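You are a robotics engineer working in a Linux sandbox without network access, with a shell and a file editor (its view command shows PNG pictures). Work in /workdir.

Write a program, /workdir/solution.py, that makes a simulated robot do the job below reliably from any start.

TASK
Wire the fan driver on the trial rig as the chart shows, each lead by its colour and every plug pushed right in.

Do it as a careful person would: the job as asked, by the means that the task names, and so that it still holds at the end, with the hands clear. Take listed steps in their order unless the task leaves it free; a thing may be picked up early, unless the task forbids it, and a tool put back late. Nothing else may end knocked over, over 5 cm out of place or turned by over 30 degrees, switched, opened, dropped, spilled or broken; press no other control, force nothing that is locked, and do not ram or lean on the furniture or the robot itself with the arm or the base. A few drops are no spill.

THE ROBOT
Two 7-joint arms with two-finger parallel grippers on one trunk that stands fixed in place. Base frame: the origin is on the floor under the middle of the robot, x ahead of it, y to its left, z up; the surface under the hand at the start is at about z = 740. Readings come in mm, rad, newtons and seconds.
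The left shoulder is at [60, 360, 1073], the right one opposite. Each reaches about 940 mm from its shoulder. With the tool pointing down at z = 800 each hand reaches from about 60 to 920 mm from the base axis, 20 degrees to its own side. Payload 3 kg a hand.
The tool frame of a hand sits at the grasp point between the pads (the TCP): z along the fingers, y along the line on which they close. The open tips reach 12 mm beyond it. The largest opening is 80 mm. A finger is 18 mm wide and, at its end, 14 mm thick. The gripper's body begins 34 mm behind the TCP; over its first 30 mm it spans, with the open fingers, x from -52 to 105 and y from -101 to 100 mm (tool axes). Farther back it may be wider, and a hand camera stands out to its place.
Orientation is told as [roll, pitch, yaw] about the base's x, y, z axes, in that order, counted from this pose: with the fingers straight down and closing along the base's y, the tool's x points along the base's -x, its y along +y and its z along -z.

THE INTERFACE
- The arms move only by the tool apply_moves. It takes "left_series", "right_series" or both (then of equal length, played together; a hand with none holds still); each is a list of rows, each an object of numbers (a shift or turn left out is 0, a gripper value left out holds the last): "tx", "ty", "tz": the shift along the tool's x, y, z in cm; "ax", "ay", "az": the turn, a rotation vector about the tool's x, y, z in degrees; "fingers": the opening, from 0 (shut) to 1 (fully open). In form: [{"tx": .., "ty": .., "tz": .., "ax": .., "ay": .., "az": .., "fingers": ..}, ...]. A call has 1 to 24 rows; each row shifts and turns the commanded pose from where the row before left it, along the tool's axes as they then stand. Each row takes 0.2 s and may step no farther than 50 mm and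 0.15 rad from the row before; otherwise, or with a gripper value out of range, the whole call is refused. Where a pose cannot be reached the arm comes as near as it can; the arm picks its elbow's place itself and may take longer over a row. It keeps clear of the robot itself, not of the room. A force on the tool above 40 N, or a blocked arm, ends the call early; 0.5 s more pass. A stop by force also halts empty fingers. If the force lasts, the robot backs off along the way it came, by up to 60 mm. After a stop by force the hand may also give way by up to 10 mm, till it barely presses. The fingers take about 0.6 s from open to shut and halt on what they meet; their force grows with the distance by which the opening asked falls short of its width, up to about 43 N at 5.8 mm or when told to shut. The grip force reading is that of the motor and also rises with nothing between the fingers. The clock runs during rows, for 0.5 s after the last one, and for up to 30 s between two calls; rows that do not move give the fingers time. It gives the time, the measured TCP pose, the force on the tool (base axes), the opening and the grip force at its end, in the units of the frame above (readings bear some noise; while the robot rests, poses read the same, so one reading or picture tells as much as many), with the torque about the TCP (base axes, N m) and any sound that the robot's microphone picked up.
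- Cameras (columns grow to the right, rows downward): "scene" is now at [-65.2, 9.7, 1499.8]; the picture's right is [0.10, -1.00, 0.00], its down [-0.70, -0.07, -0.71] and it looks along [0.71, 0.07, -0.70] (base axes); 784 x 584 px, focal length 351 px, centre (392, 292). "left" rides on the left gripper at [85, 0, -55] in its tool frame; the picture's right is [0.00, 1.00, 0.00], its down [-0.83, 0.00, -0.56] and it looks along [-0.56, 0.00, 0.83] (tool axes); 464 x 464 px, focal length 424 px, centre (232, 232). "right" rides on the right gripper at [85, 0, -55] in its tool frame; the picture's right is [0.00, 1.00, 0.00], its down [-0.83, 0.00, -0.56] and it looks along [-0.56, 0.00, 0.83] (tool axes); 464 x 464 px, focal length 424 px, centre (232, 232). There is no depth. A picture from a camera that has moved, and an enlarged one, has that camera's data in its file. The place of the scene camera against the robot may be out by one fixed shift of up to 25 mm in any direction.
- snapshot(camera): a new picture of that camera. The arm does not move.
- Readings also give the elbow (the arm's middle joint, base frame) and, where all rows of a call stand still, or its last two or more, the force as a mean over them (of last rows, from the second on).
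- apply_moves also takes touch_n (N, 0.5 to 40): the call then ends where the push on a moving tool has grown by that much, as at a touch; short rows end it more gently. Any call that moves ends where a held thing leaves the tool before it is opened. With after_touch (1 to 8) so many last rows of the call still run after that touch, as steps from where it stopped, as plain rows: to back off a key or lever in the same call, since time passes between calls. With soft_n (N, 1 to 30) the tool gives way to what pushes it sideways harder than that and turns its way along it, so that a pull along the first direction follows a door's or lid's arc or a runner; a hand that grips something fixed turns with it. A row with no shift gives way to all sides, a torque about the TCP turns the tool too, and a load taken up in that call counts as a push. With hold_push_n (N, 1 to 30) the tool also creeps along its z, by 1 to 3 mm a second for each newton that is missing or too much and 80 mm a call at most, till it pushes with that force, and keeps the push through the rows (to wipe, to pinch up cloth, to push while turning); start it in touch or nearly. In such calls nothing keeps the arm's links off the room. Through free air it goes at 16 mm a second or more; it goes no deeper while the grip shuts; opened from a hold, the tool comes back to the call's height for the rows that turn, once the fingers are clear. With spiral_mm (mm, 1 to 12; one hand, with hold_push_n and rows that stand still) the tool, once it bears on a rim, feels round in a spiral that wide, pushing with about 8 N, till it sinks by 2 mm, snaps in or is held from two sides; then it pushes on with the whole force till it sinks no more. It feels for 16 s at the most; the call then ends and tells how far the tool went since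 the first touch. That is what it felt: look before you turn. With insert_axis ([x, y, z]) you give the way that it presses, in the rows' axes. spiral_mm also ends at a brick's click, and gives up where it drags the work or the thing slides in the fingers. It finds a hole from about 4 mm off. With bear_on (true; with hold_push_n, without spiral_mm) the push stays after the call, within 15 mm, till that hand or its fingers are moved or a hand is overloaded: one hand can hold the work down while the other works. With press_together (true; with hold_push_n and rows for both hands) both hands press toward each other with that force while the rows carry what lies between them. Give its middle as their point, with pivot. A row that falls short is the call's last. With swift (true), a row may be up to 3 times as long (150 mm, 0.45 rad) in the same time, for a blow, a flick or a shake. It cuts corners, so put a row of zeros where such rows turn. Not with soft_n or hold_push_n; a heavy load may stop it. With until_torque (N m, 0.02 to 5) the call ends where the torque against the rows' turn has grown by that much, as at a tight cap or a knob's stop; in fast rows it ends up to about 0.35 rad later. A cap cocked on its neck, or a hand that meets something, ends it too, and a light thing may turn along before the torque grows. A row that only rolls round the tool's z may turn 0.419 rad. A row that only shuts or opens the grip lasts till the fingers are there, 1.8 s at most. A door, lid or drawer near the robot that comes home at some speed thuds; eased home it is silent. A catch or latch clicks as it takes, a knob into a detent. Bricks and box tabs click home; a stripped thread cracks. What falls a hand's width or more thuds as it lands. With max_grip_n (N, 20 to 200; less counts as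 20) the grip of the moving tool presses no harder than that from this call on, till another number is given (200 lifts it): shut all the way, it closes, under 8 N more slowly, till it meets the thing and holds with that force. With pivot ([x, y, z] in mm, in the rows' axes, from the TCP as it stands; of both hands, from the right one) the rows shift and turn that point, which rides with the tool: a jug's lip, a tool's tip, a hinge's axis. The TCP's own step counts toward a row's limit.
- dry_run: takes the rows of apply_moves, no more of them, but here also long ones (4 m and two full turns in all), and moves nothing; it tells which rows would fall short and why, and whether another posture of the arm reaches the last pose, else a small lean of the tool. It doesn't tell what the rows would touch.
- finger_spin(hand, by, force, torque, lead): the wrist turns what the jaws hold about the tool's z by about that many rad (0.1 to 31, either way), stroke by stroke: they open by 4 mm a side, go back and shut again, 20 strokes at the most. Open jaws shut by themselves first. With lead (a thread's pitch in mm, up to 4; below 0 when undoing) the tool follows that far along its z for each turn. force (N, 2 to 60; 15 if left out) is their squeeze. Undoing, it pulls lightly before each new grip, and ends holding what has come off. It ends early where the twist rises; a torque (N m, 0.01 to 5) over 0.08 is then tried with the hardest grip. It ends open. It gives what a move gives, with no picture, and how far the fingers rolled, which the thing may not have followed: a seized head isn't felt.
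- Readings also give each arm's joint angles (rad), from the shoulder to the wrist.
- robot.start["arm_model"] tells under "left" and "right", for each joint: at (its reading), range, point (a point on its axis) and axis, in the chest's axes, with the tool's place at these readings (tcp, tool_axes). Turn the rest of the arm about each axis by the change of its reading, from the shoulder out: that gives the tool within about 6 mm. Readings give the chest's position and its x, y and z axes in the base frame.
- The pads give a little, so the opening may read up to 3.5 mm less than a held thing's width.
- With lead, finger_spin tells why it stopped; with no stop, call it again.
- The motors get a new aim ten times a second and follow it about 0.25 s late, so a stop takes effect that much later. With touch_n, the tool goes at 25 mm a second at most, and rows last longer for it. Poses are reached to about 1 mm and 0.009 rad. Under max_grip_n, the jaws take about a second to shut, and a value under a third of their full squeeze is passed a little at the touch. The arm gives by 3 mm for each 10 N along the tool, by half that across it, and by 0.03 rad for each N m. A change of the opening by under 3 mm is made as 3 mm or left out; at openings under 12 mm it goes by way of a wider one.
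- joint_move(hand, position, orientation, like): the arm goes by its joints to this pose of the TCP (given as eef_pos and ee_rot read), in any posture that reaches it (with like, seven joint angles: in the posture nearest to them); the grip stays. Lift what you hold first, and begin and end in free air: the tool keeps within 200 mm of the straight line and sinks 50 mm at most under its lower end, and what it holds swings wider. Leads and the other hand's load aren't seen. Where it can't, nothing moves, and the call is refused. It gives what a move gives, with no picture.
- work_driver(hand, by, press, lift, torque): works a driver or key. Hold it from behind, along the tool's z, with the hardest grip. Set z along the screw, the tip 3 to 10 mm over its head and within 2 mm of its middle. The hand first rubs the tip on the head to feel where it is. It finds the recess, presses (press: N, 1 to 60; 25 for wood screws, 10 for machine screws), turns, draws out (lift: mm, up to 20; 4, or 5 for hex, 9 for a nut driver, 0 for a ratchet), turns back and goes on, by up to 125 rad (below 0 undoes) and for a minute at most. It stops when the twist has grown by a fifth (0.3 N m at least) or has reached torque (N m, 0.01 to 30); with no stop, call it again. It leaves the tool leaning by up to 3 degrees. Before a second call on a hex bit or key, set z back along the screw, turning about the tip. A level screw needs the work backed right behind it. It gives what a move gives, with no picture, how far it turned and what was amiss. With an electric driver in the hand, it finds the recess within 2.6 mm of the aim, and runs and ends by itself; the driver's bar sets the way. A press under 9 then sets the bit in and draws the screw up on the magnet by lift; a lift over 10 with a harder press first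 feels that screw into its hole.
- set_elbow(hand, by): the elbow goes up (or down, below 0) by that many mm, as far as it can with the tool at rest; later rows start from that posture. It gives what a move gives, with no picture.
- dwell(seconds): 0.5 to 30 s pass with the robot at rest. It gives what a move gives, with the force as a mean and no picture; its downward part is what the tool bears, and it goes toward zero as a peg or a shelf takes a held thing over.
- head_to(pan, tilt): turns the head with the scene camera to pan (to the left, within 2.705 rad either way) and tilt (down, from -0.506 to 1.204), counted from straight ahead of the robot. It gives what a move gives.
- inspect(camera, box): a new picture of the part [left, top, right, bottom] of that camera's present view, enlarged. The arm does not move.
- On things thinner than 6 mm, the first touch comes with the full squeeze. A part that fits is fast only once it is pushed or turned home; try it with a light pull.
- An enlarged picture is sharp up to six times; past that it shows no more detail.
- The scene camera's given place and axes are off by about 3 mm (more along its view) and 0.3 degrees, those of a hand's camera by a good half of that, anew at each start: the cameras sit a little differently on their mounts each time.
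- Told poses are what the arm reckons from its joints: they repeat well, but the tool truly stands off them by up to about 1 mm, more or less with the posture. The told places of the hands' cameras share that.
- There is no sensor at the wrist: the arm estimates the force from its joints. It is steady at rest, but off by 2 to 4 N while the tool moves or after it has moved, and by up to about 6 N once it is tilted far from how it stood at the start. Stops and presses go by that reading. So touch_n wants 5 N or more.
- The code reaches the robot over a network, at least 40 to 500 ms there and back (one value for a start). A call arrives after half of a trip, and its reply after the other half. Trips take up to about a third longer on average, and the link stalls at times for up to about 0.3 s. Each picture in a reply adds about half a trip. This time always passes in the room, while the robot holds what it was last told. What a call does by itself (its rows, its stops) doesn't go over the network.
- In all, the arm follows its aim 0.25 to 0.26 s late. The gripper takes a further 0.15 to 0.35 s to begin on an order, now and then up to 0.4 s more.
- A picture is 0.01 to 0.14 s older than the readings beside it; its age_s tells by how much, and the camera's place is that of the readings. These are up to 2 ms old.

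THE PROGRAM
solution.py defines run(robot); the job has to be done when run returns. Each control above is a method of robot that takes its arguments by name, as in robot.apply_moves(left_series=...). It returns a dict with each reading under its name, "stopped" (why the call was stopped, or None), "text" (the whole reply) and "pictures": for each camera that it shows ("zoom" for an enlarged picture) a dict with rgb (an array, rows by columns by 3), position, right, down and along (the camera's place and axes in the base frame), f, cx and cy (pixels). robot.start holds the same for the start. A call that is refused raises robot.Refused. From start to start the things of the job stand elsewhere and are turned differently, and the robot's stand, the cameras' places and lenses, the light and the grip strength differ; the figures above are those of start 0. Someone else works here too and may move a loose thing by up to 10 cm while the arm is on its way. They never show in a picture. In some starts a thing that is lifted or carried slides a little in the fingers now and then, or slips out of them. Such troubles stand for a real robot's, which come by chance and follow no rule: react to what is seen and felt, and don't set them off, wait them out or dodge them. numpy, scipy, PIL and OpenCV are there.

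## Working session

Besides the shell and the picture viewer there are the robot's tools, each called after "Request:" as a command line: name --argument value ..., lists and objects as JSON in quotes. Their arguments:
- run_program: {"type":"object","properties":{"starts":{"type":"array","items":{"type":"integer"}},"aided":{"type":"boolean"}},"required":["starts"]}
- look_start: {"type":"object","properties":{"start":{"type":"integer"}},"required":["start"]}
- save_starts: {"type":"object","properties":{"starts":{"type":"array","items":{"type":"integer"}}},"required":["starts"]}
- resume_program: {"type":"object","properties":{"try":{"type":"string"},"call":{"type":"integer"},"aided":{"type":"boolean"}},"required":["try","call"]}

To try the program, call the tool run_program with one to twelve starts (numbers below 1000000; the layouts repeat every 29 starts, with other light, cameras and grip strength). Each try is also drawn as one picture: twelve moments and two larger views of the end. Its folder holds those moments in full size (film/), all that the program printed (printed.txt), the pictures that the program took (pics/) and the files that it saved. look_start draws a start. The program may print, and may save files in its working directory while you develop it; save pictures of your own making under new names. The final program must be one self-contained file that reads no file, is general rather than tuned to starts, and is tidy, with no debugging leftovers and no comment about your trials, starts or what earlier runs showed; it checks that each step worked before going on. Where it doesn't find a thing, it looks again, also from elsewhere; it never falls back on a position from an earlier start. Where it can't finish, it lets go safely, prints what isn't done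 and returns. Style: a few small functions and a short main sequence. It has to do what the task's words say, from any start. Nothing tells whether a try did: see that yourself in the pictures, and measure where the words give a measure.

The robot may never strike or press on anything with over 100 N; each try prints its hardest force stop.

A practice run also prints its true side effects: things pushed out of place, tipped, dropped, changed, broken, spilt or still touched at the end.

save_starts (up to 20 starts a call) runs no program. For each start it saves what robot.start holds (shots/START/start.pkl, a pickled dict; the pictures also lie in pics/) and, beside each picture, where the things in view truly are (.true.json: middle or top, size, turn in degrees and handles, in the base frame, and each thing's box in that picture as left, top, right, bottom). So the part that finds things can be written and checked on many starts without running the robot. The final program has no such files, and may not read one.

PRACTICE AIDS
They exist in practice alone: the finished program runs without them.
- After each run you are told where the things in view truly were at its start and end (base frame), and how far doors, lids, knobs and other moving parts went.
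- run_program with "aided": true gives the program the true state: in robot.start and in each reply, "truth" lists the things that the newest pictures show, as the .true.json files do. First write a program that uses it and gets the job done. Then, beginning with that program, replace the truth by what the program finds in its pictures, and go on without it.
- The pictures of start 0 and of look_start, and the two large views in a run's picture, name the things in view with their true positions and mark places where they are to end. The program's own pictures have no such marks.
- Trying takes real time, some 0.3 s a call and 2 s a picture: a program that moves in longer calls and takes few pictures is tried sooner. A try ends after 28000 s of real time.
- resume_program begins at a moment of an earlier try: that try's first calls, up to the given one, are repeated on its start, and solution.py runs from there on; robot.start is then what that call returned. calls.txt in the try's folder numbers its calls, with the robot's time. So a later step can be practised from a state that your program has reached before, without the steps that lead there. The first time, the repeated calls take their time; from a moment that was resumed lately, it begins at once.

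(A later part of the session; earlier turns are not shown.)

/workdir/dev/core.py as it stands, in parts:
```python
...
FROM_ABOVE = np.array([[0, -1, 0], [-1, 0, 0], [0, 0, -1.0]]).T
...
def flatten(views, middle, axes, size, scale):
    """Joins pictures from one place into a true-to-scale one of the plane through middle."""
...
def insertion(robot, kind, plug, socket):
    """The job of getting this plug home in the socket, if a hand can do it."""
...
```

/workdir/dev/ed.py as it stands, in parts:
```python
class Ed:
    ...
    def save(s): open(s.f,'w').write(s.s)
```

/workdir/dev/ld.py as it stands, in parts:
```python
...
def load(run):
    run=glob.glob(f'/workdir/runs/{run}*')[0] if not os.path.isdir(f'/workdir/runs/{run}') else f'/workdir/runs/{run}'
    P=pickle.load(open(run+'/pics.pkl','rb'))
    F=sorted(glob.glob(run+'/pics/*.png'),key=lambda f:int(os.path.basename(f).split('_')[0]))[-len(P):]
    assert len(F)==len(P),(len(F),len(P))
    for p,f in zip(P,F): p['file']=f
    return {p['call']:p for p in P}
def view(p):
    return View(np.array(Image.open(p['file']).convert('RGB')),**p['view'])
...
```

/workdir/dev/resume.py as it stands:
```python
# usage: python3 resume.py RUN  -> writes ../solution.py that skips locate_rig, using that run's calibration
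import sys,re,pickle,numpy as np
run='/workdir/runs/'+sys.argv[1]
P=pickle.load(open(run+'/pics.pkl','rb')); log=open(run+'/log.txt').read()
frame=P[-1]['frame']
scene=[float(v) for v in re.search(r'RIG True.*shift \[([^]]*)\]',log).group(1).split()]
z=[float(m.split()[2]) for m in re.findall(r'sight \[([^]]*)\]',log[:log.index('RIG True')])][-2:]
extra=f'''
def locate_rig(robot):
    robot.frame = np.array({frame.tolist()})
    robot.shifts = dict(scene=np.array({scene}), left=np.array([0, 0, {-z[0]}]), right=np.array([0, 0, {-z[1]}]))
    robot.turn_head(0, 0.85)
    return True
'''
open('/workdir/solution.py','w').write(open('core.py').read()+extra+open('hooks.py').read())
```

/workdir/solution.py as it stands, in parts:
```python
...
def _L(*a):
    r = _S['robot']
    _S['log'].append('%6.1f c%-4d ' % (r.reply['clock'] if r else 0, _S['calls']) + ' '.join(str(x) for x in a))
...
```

View /workdir/dev/a.png

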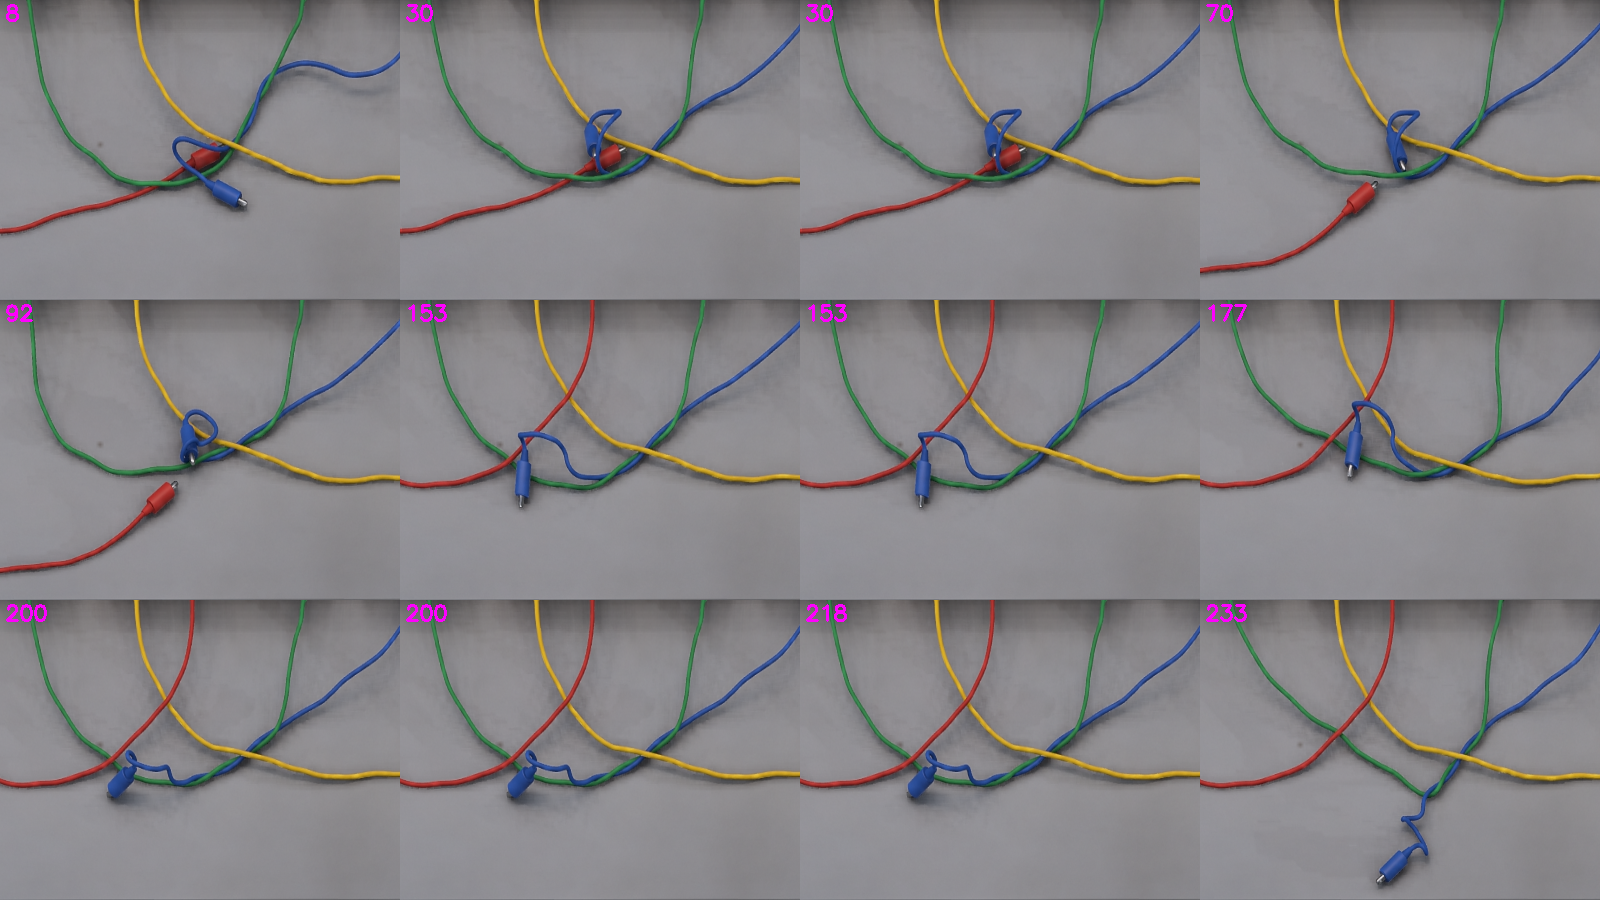

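Request:
run_program --starts '[124,125,126,127,128,129,130,131,132,133,134,135]'

```text
start 124: the program ran to its end; ended at 634 s after 426 calls; force stops 0; side effects: none; picture: runs/040_start124/film.png
truly, at the start (base frame, mm): red lead middle [633.0, 38.0, 743.0]; red plug middle [618.0, 290.0, 747.0], turned 171.0 degrees; red plug middle [651.0, -215.0, 747.0], turned 5.0 degrees; blue lead middle [613.0, 22.0, 743.0]; blue plug middle [657.0, 233.0, 747.0], turned 104.0 degrees; blue plug middle [566.0, -190.0, 747.0], turned 152.0 degrees; green lead middle [553.0, 173.0, 743.0]; green plug middle [588.0, 422.0, 747.0], turned 171.0 degrees; green plug middle [519.0, -76.0, 747.0], turned -7.0 degrees; yellow lead middle [455.0, -12.0, 743.0]; yellow plug middle [476.0, 288.0, 747.0], turned -4.0 degrees; yellow plug middle [432.0, -313.0, 747.0], turned 175.0 degrees
truly, at the end (base frame, mm): red lead middle [582.0, 247.0, 754.0]; red plug middle [696.0, 405.0, 774.0], turned -90.0 degrees; red plug middle [696.0, 127.0, 774.0], turned -95.0 degrees; blue lead middle [590.0, -6.0, 754.0]; blue plug middle [696.0, 73.0, 774.0], turned 72.0 degrees; blue plug middle [696.0, -90.0, 774.0], turned -95.0 degrees; green lead middle [580.0, 160.0, 755.0]; green plug middle [696.0, 285.0, 774.0], turned -88.0 degrees; green plug middle [696.0, 19.0, 774.0], turned 96.0 degrees; yellow lead middle [572.0, -15.0, 753.0]; yellow plug middle [696.0, 181.0, 774.0], turned -88.0 degrees; yellow plug middle [696.0, -210.0, 774.0], turned -92.0 degrees
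jobs 12 laid 4 takefail 0 press 0 noclick 0 pins 0 drags 0 pulls 0 closefail 0 infail 0 sheds 0 thuds 0 stops 0 clock 633 real 753

start 125: the program ran to its end; ended at 676 s after 474 calls; force stops 0; side effects: none; picture: runs/040_start125/film.png
truly, at the start (base frame, mm): red lead middle [649.0, 136.0, 743.0]; red plug middle [618.0, 390.0, 747.0], turned -173.0 degrees; red plug middle [683.0, -118.0, 747.0], turned 8.0 degrees; blue lead middle [643.0, -27.0, 743.0]; blue plug middle [646.0, 189.0, 747.0], turned -14.0 degrees; blue plug middle [642.0, -243.0, 747.0], turned 180.0 degrees; green lead middle [532.0, 110.0, 743.0]; green plug middle [553.0, 361.0, 747.0], turned 175.0 degrees; green plug middle [513.0, -140.0, 747.0], turned -4.0 degrees; yellow lead middle [475.0, 39.0, 743.0]; yellow plug middle [447.0, 339.0, 747.0], turned 6.0 degrees; yellow plug middle [501.0, -261.0, 747.0], turned -176.0 degrees
truly, at the end (base frame, mm): red lead middle [602.0, 126.0, 756.0]; red plug middle [696.0, 305.0, 774.0], turned 75.0 degrees; red plug middle [696.0, 27.0, 774.0], turned -90.0 degrees; blue lead middle [605.0, -68.0, 755.0]; blue plug middle [696.0, -27.0, 774.0], turned 89.0 degrees; blue plug middle [696.0, -190.0, 774.0], turned -94.0 degrees; green lead middle [589.0, 69.0, 753.0]; green plug middle [696.0, 185.0, 774.0], turned -8.0 degrees; green plug middle [696.0, -81.0, 774.0], turned 93.0 degrees; yellow lead middle [577.0, -123.0, 753.0]; yellow plug middle [696.0, 81.0, 774.0], turned -52.0 degrees; yellow plug middle [696.0, -310.0, 774.0], turned -96.0 degrees
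jobs 14 laid 6 takefail 0 press 0 noclick 0 pins 0 drags 0 pulls 0 closefail 0 infail 0 sheds 0 thuds 0 stops 1 clock 676 real 870

start 126: the program ran to its end; ended at 743 s after 474 calls; force stops 0; side effects: none; picture: runs/040_start126/film.png
truly, at the start (base frame, mm): red lead middle [697.0, 46.0, 743.0]; red plug middle [671.0, 301.0, 747.0], turned -175.0 degrees; red plug middle [725.0, -208.0, 747.0], turned 7.0 degrees; blue lead middle [666.0, 95.0, 743.0]; blue plug middle [613.0, 304.0, 747.0], turned -166.0 degrees; blue plug middle [723.0, -114.0, 747.0], turned 9.0 degrees; green lead middle [570.0, 24.0, 743.0]; green plug middle [571.0, 275.0, 747.0], turned 179.0 degrees; green plug middle [569.0, -227.0, 747.0], turned 0.0 degrees; yellow lead middle [541.0, 154.0, 743.0]; yellow plug middle [537.0, 455.0, 747.0], turned 1.0 degrees; yellow plug middle [543.0, -147.0, 747.0], turned 180.0 degrees
truly, at the end (base frame, mm): red lead middle [680.0, 179.0, 757.0]; red plug middle [746.0, 355.0, 774.0], turned -88.0 degrees; red plug middle [746.0, 77.0, 774.0], turned 83.0 degrees; blue lead middle [677.0, -13.0, 755.0]; blue plug middle [746.0, 23.0, 774.0], turned 89.0 degrees; blue plug middle [746.0, -140.0, 774.0], turned -91.0 degrees; green lead middle [631.0, 101.0, 753.0]; green plug middle [746.0, 235.0, 774.0], turned -89.0 degrees; green plug middle [746.0, -31.0, 774.0], turned -133.0 degrees; yellow lead middle [623.0, -62.0, 753.0]; yellow plug middle [746.0, 131.0, 774.0], turned -88.0 degrees; yellow plug middle [746.0, -260.0, 774.0], turned -92.0 degrees
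jobs 14 laid 5 takefail 0 press 0 noclick 0 pins 1 drags 0 pulls 0 closefail 0 infail 0 sheds 0 thuds 0 stops 0 clock 742 real 881

start 127: the program ran to its end; ended at 659 s after 422 calls; force stops 0; side effects: none; picture: runs/040_start127/film.png
truly, at the start (base frame, mm): red lead middle [616.0, 49.0, 743.0]; red plug middle [596.0, 299.0, 747.0], turned -178.0 degrees; red plug middle [632.0, -197.0, 747.0], turned -17.0 degrees; blue lead middle [618.0, -33.0, 743.0]; blue plug middle [663.0, 173.0, 747.0], turned -173.0 degrees; blue plug middle [566.0, -239.0, 747.0], turned -2.0 degrees; green lead middle [499.0, -33.0, 743.0]; green plug middle [496.0, 218.0, 747.0], turned -170.0 degrees; green plug middle [504.0, -284.0, 747.0], turned 1.0 degrees; yellow lead middle [511.0, -15.0, 743.0]; yellow plug middle [451.0, 276.0, 747.0], turned 3.0 degrees; yellow plug middle [557.0, -309.0, 747.0], turned -169.0 degrees
truly, at the end (base frame, mm): red lead middle [581.0, 200.0, 755.0]; red plug middle [696.0, 355.0, 774.0], turned -90.0 degrees; red plug middle [696.0, 77.0, 774.0], turned -92.0 degrees; blue lead middle [589.0, -54.0, 755.0]; blue plug middle [696.0, 23.0, 774.0], turned 85.0 degrees; blue plug middle [696.0, -140.0, 774.0], turned -93.0 degrees; green lead middle [580.0, 96.0, 756.0]; green plug middle [696.0, 235.0, 774.0], turned 60.0 degrees; green plug middle [696.0, -31.0, 774.0], turned -97.0 degrees; yellow lead middle [573.0, -68.0, 753.0]; yellow plug middle [696.0, 131.0, 774.0], turned -86.0 degrees; yellow plug middle [696.0, -260.0, 774.0], turned -93.0 degrees
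jobs 12 laid 4 takefail 0 press 0 noclick 0 pins 0 drags 0 pulls 0 closefail 0 infail 0 sheds 0 thuds 0 stops 2 clock 658 real 748

start 128: the program ran to its end; ended at 719 s after 510 calls; force stops 0; side effects: none; picture: runs/040_start128/film.png
truly, at the start (base frame, mm): red lead middle [657.0, 122.0, 743.0]; red plug middle [644.0, 378.0, 747.0], turned -177.0 degrees; red plug middle [672.0, -134.0, 747.0], turned 4.0 degrees; blue lead middle [555.0, -83.0, 743.0]; blue plug middle [570.0, 133.0, 747.0], turned 168.0 degrees; blue plug middle [539.0, -298.0, 747.0], turned 1.0 degrees; green lead middle [635.0, -87.0, 743.0]; green plug middle [666.0, 163.0, 748.0], turned -17.0 degrees; green plug middle [605.0, -336.0, 747.0], turned 173.0 degrees; yellow lead middle [515.0, 28.0, 743.0]; yellow plug middle [550.0, 327.0, 747.0], turned -6.0 degrees; yellow plug middle [477.0, -271.0, 747.0], turned 172.0 degrees
truly, at the end (base frame, mm): red lead middle [607.0, 131.0, 755.0]; red plug middle [696.0, 305.0, 774.0], turned -90.0 degrees; red plug middle [696.0, 27.0, 774.0], turned 91.0 degrees; blue lead middle [600.0, -80.0, 755.0]; blue plug middle [696.0, -27.0, 774.0], turned -82.0 degrees; blue plug middle [696.0, -190.0, 774.0], turned -155.0 degrees; green lead middle [600.0, 33.0, 758.0]; green plug middle [696.0, 185.0, 774.0], turned 87.0 degrees; green plug middle [696.0, -81.0, 774.0], turned -94.0 degrees; yellow lead middle [601.0, -78.0, 752.0]; yellow plug middle [696.0, 81.0, 774.0], turned 91.0 degrees; yellow plug middle [696.0, -310.0, 774.0], turned 114.0 degrees
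jobs 15 laid 5 takefail 1 press 0 noclick 0 pins 0 drags 1 pulls 0 closefail 0 infail 0 sheds 0 thuds 0 stops 0 clock 718 real 1041

start 129: the program ran to its end; ended at 785 s after 474 calls; force stops 0; side effects: none; picture: runs/040_start129/film.png
truly, at the start (base frame, mm): red lead middle [682.0, 220.0, 743.0]; red plug middle [649.0, 474.0, 747.0], turned -174.0 degrees; red plug middle [718.0, -33.0, 747.0], turned 9.0 degrees; blue lead middle [616.0, 192.0, 744.0]; blue plug middle [495.0, 330.0, 747.0], turned 78.0 degrees; blue plug middle [627.0, -14.0, 747.0], turned 179.0 degrees; green lead middle [545.0, 158.0, 743.0]; green plug middle [562.0, 409.0, 747.0], turned 176.0 degrees; green plug middle [530.0, -92.0, 747.0], turned -3.0 degrees; yellow lead middle [650.0, 178.0, 743.0]; yellow plug middle [603.0, 474.0, 747.0], turned 6.0 degrees; yellow plug middle [683.0, -118.0, 747.0], turned 176.0 degrees
truly, at the end (base frame, mm): red lead middle [646.0, 290.0, 758.0]; red plug middle [746.0, 455.0, 774.0], turned -87.0 degrees; red plug middle [746.0, 177.0, 774.0], turned -90.0 degrees; blue lead middle [653.0, 76.0, 756.0]; blue plug middle [746.0, 123.0, 774.0], turned -90.0 degrees; blue plug middle [746.0, -40.0, 774.0], turned -90.0 degrees; green lead middle [646.0, 197.0, 753.0]; green plug middle [746.0, 335.0, 774.0], turned 44.0 degrees; green plug middle [746.0, 69.0, 774.0], turned -90.0 degrees; yellow lead middle [638.0, 65.0, 752.0]; yellow plug middle [746.0, 231.0, 774.0], turned -80.0 degrees; yellow plug middle [746.0, -160.0, 774.0], turned -92.0 degrees
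jobs 14 laid 6 takefail 0 press 0 noclick 0 pins 0 drags 0 pulls 0 closefail 0 infail 0 sheds 0 thuds 0 stops 0 clock 784 real 931

start 130: the program ran to its end; ended at 574 s after 399 calls; force stops 0; side effects: none; picture: runs/040_start130/film.png
truly, at the start (base frame, mm): red lead middle [675.0, 95.0, 743.0]; red plug middle [679.0, 352.0, 747.0], turned 179.0 degrees; red plug middle [681.0, -161.0, 747.0], turned 6.0 degrees; blue lead middle [624.0, 6.0, 743.0]; blue plug middle [653.0, 220.0, 747.0], turned 173.0 degrees; blue plug middle [607.0, -210.0, 747.0], turned -6.0 degrees; green lead middle [642.0, -39.0, 743.0]; green plug middle [597.0, 207.0, 747.0], turned 7.0 degrees; green plug middle [692.0, -284.0, 747.0], turned -168.0 degrees; yellow lead middle [539.0, -11.0, 743.0]; yellow plug middle [556.0, 290.0, 747.0], turned -3.0 degrees; yellow plug middle [520.0, -311.0, 747.0], turned 176.0 degrees
truly, at the end (base frame, mm): red lead middle [639.0, 140.0, 755.0]; red plug middle [746.0, 305.0, 774.0], turned 35.0 degrees; blue lead middle [647.0, -83.0, 755.0]; green lead middle [630.0, 48.0, 753.0]; green plug middle [746.0, 185.0, 774.0], turned 40.0 degrees; green plug middle [746.0, -81.0, 774.0], turned -91.0 degrees; yellow lead middle [623.0, -115.0, 753.0]; yellow plug middle [746.0, -310.0, 774.0], turned -92.0 degrees
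jobs 11 laid 3 takefail 0 press 0 noclick 0 pins 0 drags 0 pulls 0 closefail 0 infail 0 sheds 0 thuds 0 stops 1 clock 573 real 698

start 131: the program ran to its end; ended at 626 s after 453 calls; force stops 0; side effects: none; picture: runs/040_start131/film.png
truly, at the start (base frame, mm): red lead middle [719.0, 4.0, 743.0]; red plug middle [695.0, 256.0, 747.0], turned -173.0 degrees; red plug middle [688.0, -245.0, 747.0], turned -8.0 degrees; blue lead middle [710.0, -139.0, 743.0]; blue plug middle [644.0, 65.0, 747.0], turned 58.0 degrees; blue plug middle [737.0, -353.0, 747.0], turned 175.0 degrees; green lead middle [635.0, -74.0, 743.0]; green plug middle [607.0, 176.0, 747.0], turned -18.0 degrees; green plug middle [660.0, -324.0, 747.0], turned 16.0 degrees; yellow lead middle [589.0, -8.0, 743.0]; yellow plug middle [634.0, 290.0, 747.0], turned -8.0 degrees; yellow plug middle [543.0, -305.0, 747.0], turned 171.0 degrees
truly, at the end (base frame, mm): red lead middle [675.0, 121.0, 761.0]; red plug middle [746.0, 305.0, 774.0], turned -91.0 degrees; blue lead middle [648.0, -81.0, 763.0]; green lead middle [634.0, 38.0, 754.0]; green plug middle [746.0, 185.0, 774.0], turned -82.0 degrees; yellow lead middle [626.0, -104.0, 751.0]; yellow plug middle [746.0, -310.0, 774.0], turned -93.0 degrees
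jobs 13 laid 5 takefail 0 press 0 noclick 0 pins 0 drags 0 pulls 0 closefail 0 infail 0 sheds 0 thuds 0 stops 0 clock 626 real 840

start 132: the program ran to its end; ended at 617 s after 461 calls; force stops 0; side effects: none; picture: runs/040_start132/film.png
truly, at the start (base frame, mm): red lead middle [676.0, 74.0, 743.0]; red plug middle [688.0, 330.0, 747.0], turned 177.0 degrees; red plug middle [666.0, -182.0, 747.0], turned -2.0 degrees; blue lead middle [625.0, 168.0, 743.0]; blue plug middle [628.0, 382.0, 747.0], turned -3.0 degrees; blue plug middle [617.0, -47.0, 747.0], turned 172.0 degrees; green lead middle [639.0, 298.0, 743.0]; green plug middle [678.0, 543.0, 747.0], turned 170.0 degrees; green plug middle [594.0, 57.0, 747.0], turned 1.0 degrees; yellow lead middle [489.0, 167.0, 743.0]; yellow plug middle [498.0, 468.0, 747.0], turned -1.0 degrees; yellow plug middle [478.0, -134.0, 747.0], turned 177.0 degrees
truly, at the end (base frame, mm): red lead middle [655.0, 279.0, 756.0]; red plug middle [746.0, 455.0, 774.0], turned 93.0 degrees; red plug middle [746.0, 177.0, 774.0], turned -90.0 degrees; blue lead middle [673.0, 98.0, 757.0]; blue plug middle [746.0, 123.0, 774.0], turned 17.0 degrees; blue plug middle [746.0, -40.0, 774.0], turned -92.0 degrees; green lead middle [641.0, 232.0, 753.0]; green plug middle [746.0, 335.0, 774.0], turned -55.0 degrees; green plug middle [746.0, 69.0, 774.0], turned -128.0 degrees; yellow lead middle [623.0, 38.0, 752.0]; yellow plug middle [746.0, 231.0, 774.0], turned -87.0 degrees; yellow plug middle [746.0, -160.0, 774.0], turned -105.0 degrees
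jobs 13 laid 5 takefail 0 press 0 noclick 0 pins 0 drags 0 pulls 0 closefail 0 infail 0 sheds 0 thuds 0 stops 0 clock 617 real 798

start 133: the program ran to its end; ended at 964 s after 539 calls; force stops 0; side effects: none; picture: runs/040_start133/film.png
truly, at the start (base frame, mm): red lead middle [655.0, 78.0, 743.0]; red plug middle [641.0, 334.0, 747.0], turned -178.0 degrees; red plug middle [670.0, -177.0, 747.0], turned 4.0 degrees; blue lead middle [643.0, -89.0, 743.0]; blue plug middle [666.0, 126.0, 747.0], turned -21.0 degrees; blue plug middle [623.0, -305.0, 747.0], turned 175.0 degrees; green lead middle [632.0, 175.0, 744.0]; green plug middle [674.0, 423.0, 747.0], turned 173.0 degrees; green plug middle [610.0, -74.0, 747.0], turned 2.0 degrees; yellow lead middle [540.0, 159.0, 743.0]; yellow plug middle [481.0, 454.0, 747.0], turned 12.0 degrees; yellow plug middle [597.0, -137.0, 747.0], turned -168.0 degrees
truly, at the end (base frame, mm): red lead middle [606.0, 178.0, 754.0]; red plug middle [696.0, 355.0, 774.0], turned -85.0 degrees; red plug middle [696.0, 77.0, 774.0], turned -95.0 degrees; blue lead middle [592.0, -38.0, 755.0]; blue plug middle [696.0, 23.0, 774.0], turned 77.0 degrees; blue plug middle [696.0, -140.0, 774.0], turned -91.0 degrees; green lead middle [582.0, 99.0, 752.0]; green plug middle [696.0, 235.0, 774.0], turned -79.0 degrees; green plug middle [696.0, -31.0, 774.0], turned 96.0 degrees; yellow lead middle [576.0, -50.0, 752.0]; yellow plug middle [696.0, 131.0, 774.0], turned 77.0 degrees; yellow plug middle [696.0, -260.0, 774.0], turned -93.0 degrees
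jobs 16 laid 8 takefail 0 press 0 noclick 0 pins 0 drags 0 pulls 0 closefail 0 infail 0 sheds 0 thuds 1 stops 3 clock 962 real 1095

start 134: the program ran to its end; ended at 908 s after 498 calls; force stops 0; side effects: none; picture: runs/040_start134/film.png
truly, at the start (base frame, mm): red lead middle [678.0, 94.0, 743.0]; red plug middle [671.0, 350.0, 747.0], turned -179.0 degrees; red plug middle [688.0, -162.0, 747.0], turned 3.0 degrees; blue lead middle [635.0, -95.0, 744.0]; blue plug middle [692.0, 113.0, 747.0], turned -23.0 degrees; blue plug middle [580.0, -302.0, 747.0], turned -167.0 degrees; green lead middle [609.0, -71.0, 744.0]; green plug middle [590.0, 178.0, 747.0], turned -177.0 degrees; green plug middle [654.0, -317.0, 747.0], turned 9.0 degrees; yellow lead middle [606.0, -97.0, 742.0]; yellow plug middle [632.0, 203.0, 747.0], turned -5.0 degrees; yellow plug middle [579.0, -397.0, 747.0], turned 174.0 degrees
truly, at the end (base frame, mm): red lead middle [656.0, 131.0, 756.0]; red plug middle [746.0, 305.0, 774.0], turned 87.0 degrees; blue lead middle [648.0, -77.0, 754.0]; blue plug middle [746.0, -27.0, 774.0], turned -88.0 degrees; blue plug middle [746.0, -190.0, 774.0], turned -92.0 degrees; green lead middle [642.0, 24.0, 757.0]; green plug middle [746.0, 185.0, 774.0], turned -86.0 degrees; yellow lead middle [625.0, -112.0, 750.0]; yellow plug middle [746.0, 81.0, 774.0], turned -87.0 degrees; yellow plug middle [746.0, -310.0, 774.0], turned -106.0 degrees
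jobs 14 laid 6 takefail 0 press 0 noclick 0 pins 0 drags 0 pulls 0 closefail 0 infail 0 sheds 0 thuds 0 stops 1 clock 906 real 1058

start 135: the program ran to its end; ended at 681 s after 432 calls; force stops 0; side effects: none; picture: runs/040_start135/film.png
truly, at the start (base frame, mm): red lead middle [625.0, 235.0, 743.0]; red plug middle [638.0, 491.0, 747.0], turned 177.0 degrees; red plug middle [598.0, -19.0, 747.0], turned -28.0 degrees; blue lead middle [593.0, 121.0, 743.0]; blue plug middle [549.0, 332.0, 747.0], turned 8.0 degrees; blue plug middle [635.0, -92.0, 747.0], turned -169.0 degrees; green lead middle [522.0, 186.0, 743.0]; green plug middle [499.0, 435.0, 747.0], turned -175.0 degrees; green plug middle [546.0, -65.0, 747.0], turned 5.0 degrees; yellow lead middle [531.0, 205.0, 743.0]; yellow plug middle [592.0, 500.0, 747.0], turned -11.0 degrees; yellow plug middle [469.0, -90.0, 747.0], turned 168.0 degrees
truly, at the end (base frame, mm): red lead middle [597.0, 291.0, 754.0]; red plug middle [696.0, 455.0, 774.0], turned 91.0 degrees; red plug middle [696.0, 177.0, 774.0], turned 90.0 degrees; blue lead middle [605.0, 81.0, 755.0]; blue plug middle [696.0, 123.0, 774.0], turned -87.0 degrees; blue plug middle [696.0, -40.0, 774.0], turned -90.0 degrees; green lead middle [586.0, 226.0, 754.0]; green plug middle [696.0, 335.0, 774.0], turned -60.0 degrees; green plug middle [696.0, 69.0, 774.0], turned 94.0 degrees; yellow lead middle [588.0, 62.0, 752.0]; yellow plug middle [696.0, 231.0, 774.0], turned -86.0 degrees; yellow plug middle [696.0, -160.0, 774.0], turned -91.0 degrees
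jobs 12 laid 4 takefail 0 press 0 noclick 0 pins 0 drags 0 pulls 0 closefail 0 infail 0 sheds 0 thuds 0 stops 0 clock 680 real 826
```

```bash
cd /workdir/dev; cat > endv.py <<'E'
from ld import *
ims=[]
for run in sys.argv[1:]:
    P=load(run); sc=max(k for k,p in P.items() if p['camera']=='scene')
    im=flatten([view(P[k]) for k in (sc-2,sc-1,sc)],(-40,0,774),FROM_ABOVE,(700,140),2).rgb.copy()
    cv2.putText(im,run,(5,270),0,0.7,(255,0,255),2); ims.append(im)
Image.fromarray(np.vstack(ims)).save('a.png')
E
python3 endv.py 040_start130 040_start131 040_start134; grep -B12 -A4 thud ../runs/040_start133/log.txt | cut -c1-170; for s in 125 127 130 133 134; do grep -B3 'stop stopped' ../runs/040_start$s/log.txt | grep -e 'stop stopped' -e lift -e laid -e take -e close | cut -c1-110; done | head -40
```

```text
  92.0 c55     lift True gap 26.1
 102.7 c59     laid (-175.9 -198.1 750.2 y-83 p0.0) gap 26.1
 116.9 c64      off right [-0.5  1.5  2. ] ang 0.2 F [-0.3  1.9 -0.7]
 119.0 c68   SURVEY r(-69 267 y97) r(-182 -213 y-103) y(-228 404 y101) y(-112 -187 y-77) g(-131 358 y74) g(-105 -119 y-102) b(-85 -354 y-94) b(-50 70 y68) | in 
 119.0 c69   JOB ('left', 'blue', '(-50.2 70.4 747.0 y68 p-0.0)', 'socket', None, ' END1', 'room -16')
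 127.1 c72     close (-52.0 70.9 747.0 y69 p-0.0) 
 132.8 c74      off left [-1.2 -0.7  2.6] ang 0.3 F [-0.9 -0.9  2.3]
 135.3 c76      off left [-0.1 -2.   4.9] ang 0.5 F [-2.  -0.8  5.5]
 137.2 c77     take True gap 26.1 z 764.4
 139.5 c78      off left [-1.6 -0.3  2.8] ang 0.5 F [ 0.8 -0.4  0.2]
 139.5 c78     lift True gap 26.1
 147.2 c80      off left [-1.  -0.5  2.4] ang 0.4 F [ 0.3  0.4 -0.9]
 147.2 c81      !! apply_moves heard thud stop stopped in row 4 (left hand): the held thing left the tool; the commanded pose is now the measured one
 148.7 c81      off left [-0.9 -0.8 12.2] ang 0.3 F [-0.  -0.5  0.3]
 148.7 c81     laid (-212.9 39.6 779.2 y85 p0.2) gap 20.4
 201.6 c110  SURVEY r(-74 267 y98) r(-184 -213 y-126) y(-228 404 y101) y(-112 -187 y-77) g(-131 358 y75) b(-85 -333 y-96) b(-229 49 y123) | in 
 201.6 c111  JOB ('left', 'red', '(-74.2 266.8 747.0 y98 p-0.0)', 'socket', None, ' END1', 'room 39')
  82.2 c57     take True gap 26.2 z 763.6
  84.0 c58     lift True gap 26.2
  88.6 c62      !! apply_moves heard None stop stopped in row 7 (left hand): the force on the tool changed by 
  43.0 c34     take True gap 26.2 z 764.7
  45.2 c35     lift True gap 26.2
  52.2 c39      !! apply_moves heard None stop stopped in row 7 (left hand): the force on the tool changed by 
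 615.3 c391    close (-147.7 -359.5 747.0 y-70 p0.0) 
 617.0 c393     !! apply_moves heard None stop stopped in row 14 (right hand): the force on the tool changed b
  73.5 c52     close (-77.8 -159.5 747.0 y-85 p0.0) 
  74.8 c54      !! apply_moves heard None stop stopped in row 14 (right hand): the force on the tool changed b
  82.5 c51     close (-39.3 -228.0 747.0 y-87 p0.0) 
  84.3 c53      !! apply_moves heard None stop stopped in row 14 (right hand): the force on the tool changed b
 139.5 c78     lift True gap 26.1
 147.2 c81      !! apply_moves heard thud stop stopped in row 4 (left hand): the held thing left the tool; the
 268.9 c142    take True gap 26.1 z 764.2
 271.2 c143    lift True gap 26.1
 278.7 c147     !! apply_moves heard None stop stopped in row 7 (right hand): the force on the tool changed by
 420.6 c219    close (-223.9 112.2 747.0 y87 p-0.0) 
 422.8 c221     !! apply_moves heard None stop stopped in row 14 (left hand): the force on the tool changed by
```

View /workdir/dev/a.png

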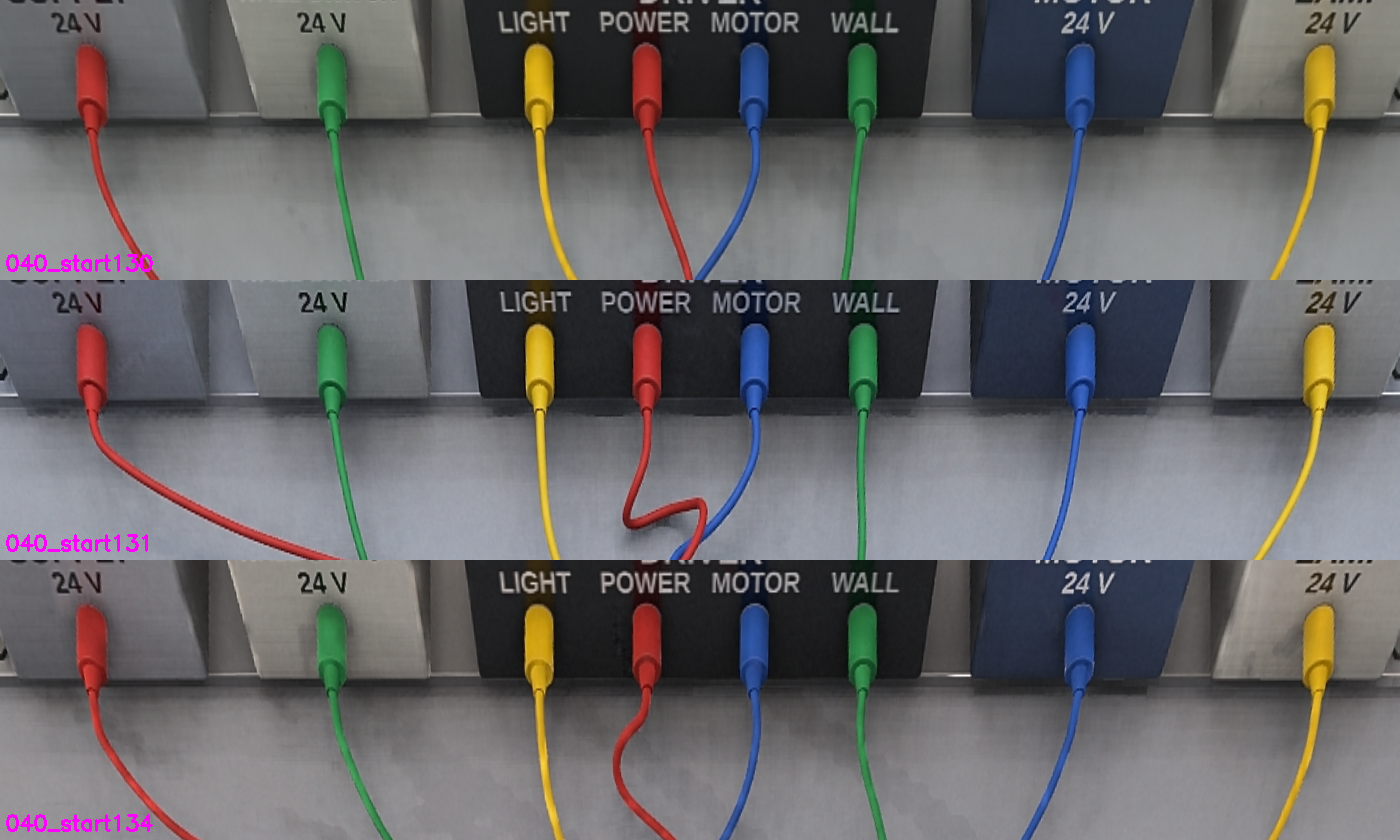

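```bash
cd /workdir/dev; python3 - <<'E'
import ast,re
s=open('core.py').read(); t=ast.parse(s)
defs=set()
for n in ast.walk(t):
    if isinstance(n,(ast.FunctionDef,ast.ClassDef)): defs.add(n.name)
    elif isinstance(n,(ast.Import,ast.ImportFrom)): defs|={a.asname or a.name for a in n.names}
    elif isinstance(n,ast.Name) and isinstance(n.ctx,ast.Store): defs.add(n.id)
    elif isinstance(n,ast.arg): defs.add(n.arg)
used={n.id for n in ast.walk(t) if isinstance(n,ast.Name) and isinstance(n.ctx,ast.Load)}|{n.attr for n in ast.walk(t) if isinstance(n,ast.Attribute)}
print('unused',defs-used); print('longest line',max(map(len,s.split('\n'))), len(s.split('\n')))
for f in ast.walk(t):
    if isinstance(f,ast.FunctionDef):
        st={n.id for n in ast.walk(f) if isinstance(n,ast.Name) and isinstance(n.ctx,ast.Store)}|{a.arg for a in f.args.args}
        ld={n.id for n in ast.walk(f) if isinstance(n,ast.Name) and isinstance(n.ctx,ast.Load)}
        if st-ld-{'_','self'}: print(f.name,st-ld)
E
tail -5 ../runs/040_start135/calls.txt; python3 resume.py 040_start135; cat >> ../solution.py <<'E'

_nj = next_job
def next_job(robot, bench, wiring, tries):
    n = sum(tries.values())
    if n < 2:
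        k, kind = ((3, 'pull'), (6, 'press'))[n]
        tries['x'] += 1
        _L('JOB forced', kind)
        return insertion(robot, kind, bench.fitted[k], k)
    return _nj(robot, bench, wiring, tries)
E
```

```text
unused {'_', 'run', '__init__'}
longest line 110 861
428 677.9 s apply_moves
429 679.8 s joint_move
430 680.1 s inspect
431 680.4 s inspect
432 680.8 s inspect
```

Request:
resume_program --try "040_start135" --call 429

```text
start 135: the program ran to its end; ended at 788 s after 82 calls; force stops 0; side effects: none; picture: runs/041_start135/film.png
truly, at the start (base frame, mm): red lead middle [625.0, 235.0, 743.0]; red plug middle [638.0, 491.0, 747.0], turned 177.0 degrees; red plug middle [598.0, -19.0, 747.0], turned -28.0 degrees; blue lead middle [593.0, 121.0, 743.0]; blue plug middle [549.0, 332.0, 747.0], turned 8.0 degrees; blue plug middle [635.0, -92.0, 747.0], turned -169.0 degrees; green lead middle [522.0, 186.0, 743.0]; green plug middle [499.0, 435.0, 747.0], turned -175.0 degrees; green plug middle [546.0, -65.0, 747.0], turned 5.0 degrees; yellow lead middle [531.0, 205.0, 743.0]; yellow plug middle [592.0, 500.0, 747.0], turned -11.0 degrees; yellow plug middle [469.0, -90.0, 747.0], turned 168.0 degrees
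truly, at the end (base frame, mm): red lead middle [598.0, 282.0, 756.0]; red plug middle [696.0, 455.0, 774.0], turned 91.0 degrees; red plug middle [696.0, 177.0, 774.0], turned 89.0 degrees; blue lead middle [601.0, 74.0, 755.0]; blue plug middle [696.0, 123.0, 774.0], turned -87.0 degrees; blue plug middle [696.0, -40.0, 774.0], turned -89.0 degrees; green lead middle [586.0, 226.0, 753.0]; green plug middle [696.0, 335.0, 774.0], turned -61.0 degrees; green plug middle [696.0, 69.0, 774.0], turned 94.0 degrees; yellow lead middle [584.0, 61.0, 752.0]; yellow plug middle [696.0, 231.0, 774.0], turned -85.0 degrees; yellow plug middle [696.0, -160.0, 774.0], turned -91.0 degrees
jobs 2 laid 0 takefail 0 press 1 noclick 1 pins 0 drags 0 pulls 1 closefail 0 infail 0 sheds 0 thuds 0 stops 0 clock 786 real 105
```

```bash
cd /workdir; cut -c1-230 runs/$(ls runs | tail -1)/log.txt | head -50
```

```text
 683.0 c4    RIG True (708.0 150.9 0.0 y1 p-0.0) shift [ 1.5 -9.5 -7.6]
 683.0 c5    CHART ('red', 'green', 'yellow', 'red', 'blue', 'green', 'blue', 'yellow')
 683.0 c8    SURVEY  | in 0:-0.3,-0.3 1:-0.4,0.0 2:-0.0,0.0 3:0.4,0.0 4:0.0,0.5 5:-0.0,0.5 6:0.4,0.0 7:0.2,-0.3
 683.0 c8    JOB forced pull
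 690.5 c12     close (-11.9 27.2 774.0 y0 p-0.0) 
 699.4 c17     take True gap 12.9 z 782.1
 699.4 c18      !! apply_moves heard pop stop None
 704.5 c19     lift True gap 12.9
 709.6 c25     sight [0.5 0.2 0.1]
 709.6 c25     held (-0.0 0.2 -0.0 y-0 p-0.5) score 1.07  vs [-51.4  -0.3 830.4]
 722.3 c37      !! apply_moves heard snap stop None
 725.5 c39     push (True, True) [-35.   27.  783.2] -32.2/0,-0,-1 -29.2/-0,-1,-1 -26.4/1,0,0 -24.6/5,0,0 -23.4/8,1,2 -22.0/12,1,1 -18.9/12,1,0* -18.2/18,0,1 -18.3/1,-3,-3 end [-18.3  27.  782.3]
 725.5 c39     plug_in True
 740.0 c47   SURVEY  | in 0:-0.4,-0.3 1:-0.4,0.2 2:-0.1,-0.1 3:0.5,0.3 4:0.1,0.5 5:-0.1,0.5 6:0.3,0.1 7:0.1,-0.4
 740.0 c47   JOB forced press
 745.5 c49      off right [-2.8  0.7  0.2] ang 0.7 F [ 1.  -0.8  1.5]
 746.8 c51     close (-14.3 -190.9 774.0 y-1 p0.0) 
 748.4 c52      off right [-2.3  0.9  0.5] ang 0.4 F [ 0.9 -0.1  0.4]
 748.4 c52     PRESS
 751.3 c54      off right [-2.4  1.8  0. ] ang 0.4 F [-0.2  0.7  1. ]
 753.6 c56      off right [-2.6  2.2 -0.1] ang 0.4 F [-0.5  0.   0.1]
 772.2 c74     push (False, False) [ -45.9 -190.6  780.8] -43.0/-0,0,1 -39.5/-1,1,-0 -38.9/6,-0,2 -38.7/14,-2,4 -38.6/21,-1,4 -38.5/26,-2,4 -38.6/27,-1,-0 -38.6/28,-3,2 -38.6/26,2,-0 -38.5/29,-2,-0 -38.5/30,-1,2 -38.6/25,2,-2 -38.
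 775.0 c76      off right [-3.1  1.6 -0.4] ang 0.1 F [-0.  -0.5 -0.2]
 786.3 c82   SURVEY  | in 0:-0.5,-0.3 1:-0.5,0.2 2:-0.2,-0.1 3:0.5,0.3 4:-0.0,0.5 5:-0.2,0.5 6:0.3,0.0 7:0.1,-0.3
 786.3 c82   JOB None
```

```bash
cd /workdir; cp dev/core.py solution.py; python3 -c "import solution"; md5sum solution.py; grep -n -i -E 'truth|open\(|pickle|debug|trial|start[0-9 ]' solution.py
```

```text
f9d7d08479e4a2bb95e250efbd0fdea6  solution.py
1:"""Wires the fan driver on the trial rig: four coloured leads, eight plugs, as the chart shows.
142:        rows, start = [], self.aim(hand)
151:            start = goal
758:    start = goal = pose([0, 0, height]) @ robot.aim(job.hand)
846:        print('Not done: the trial rig was not found.')
```

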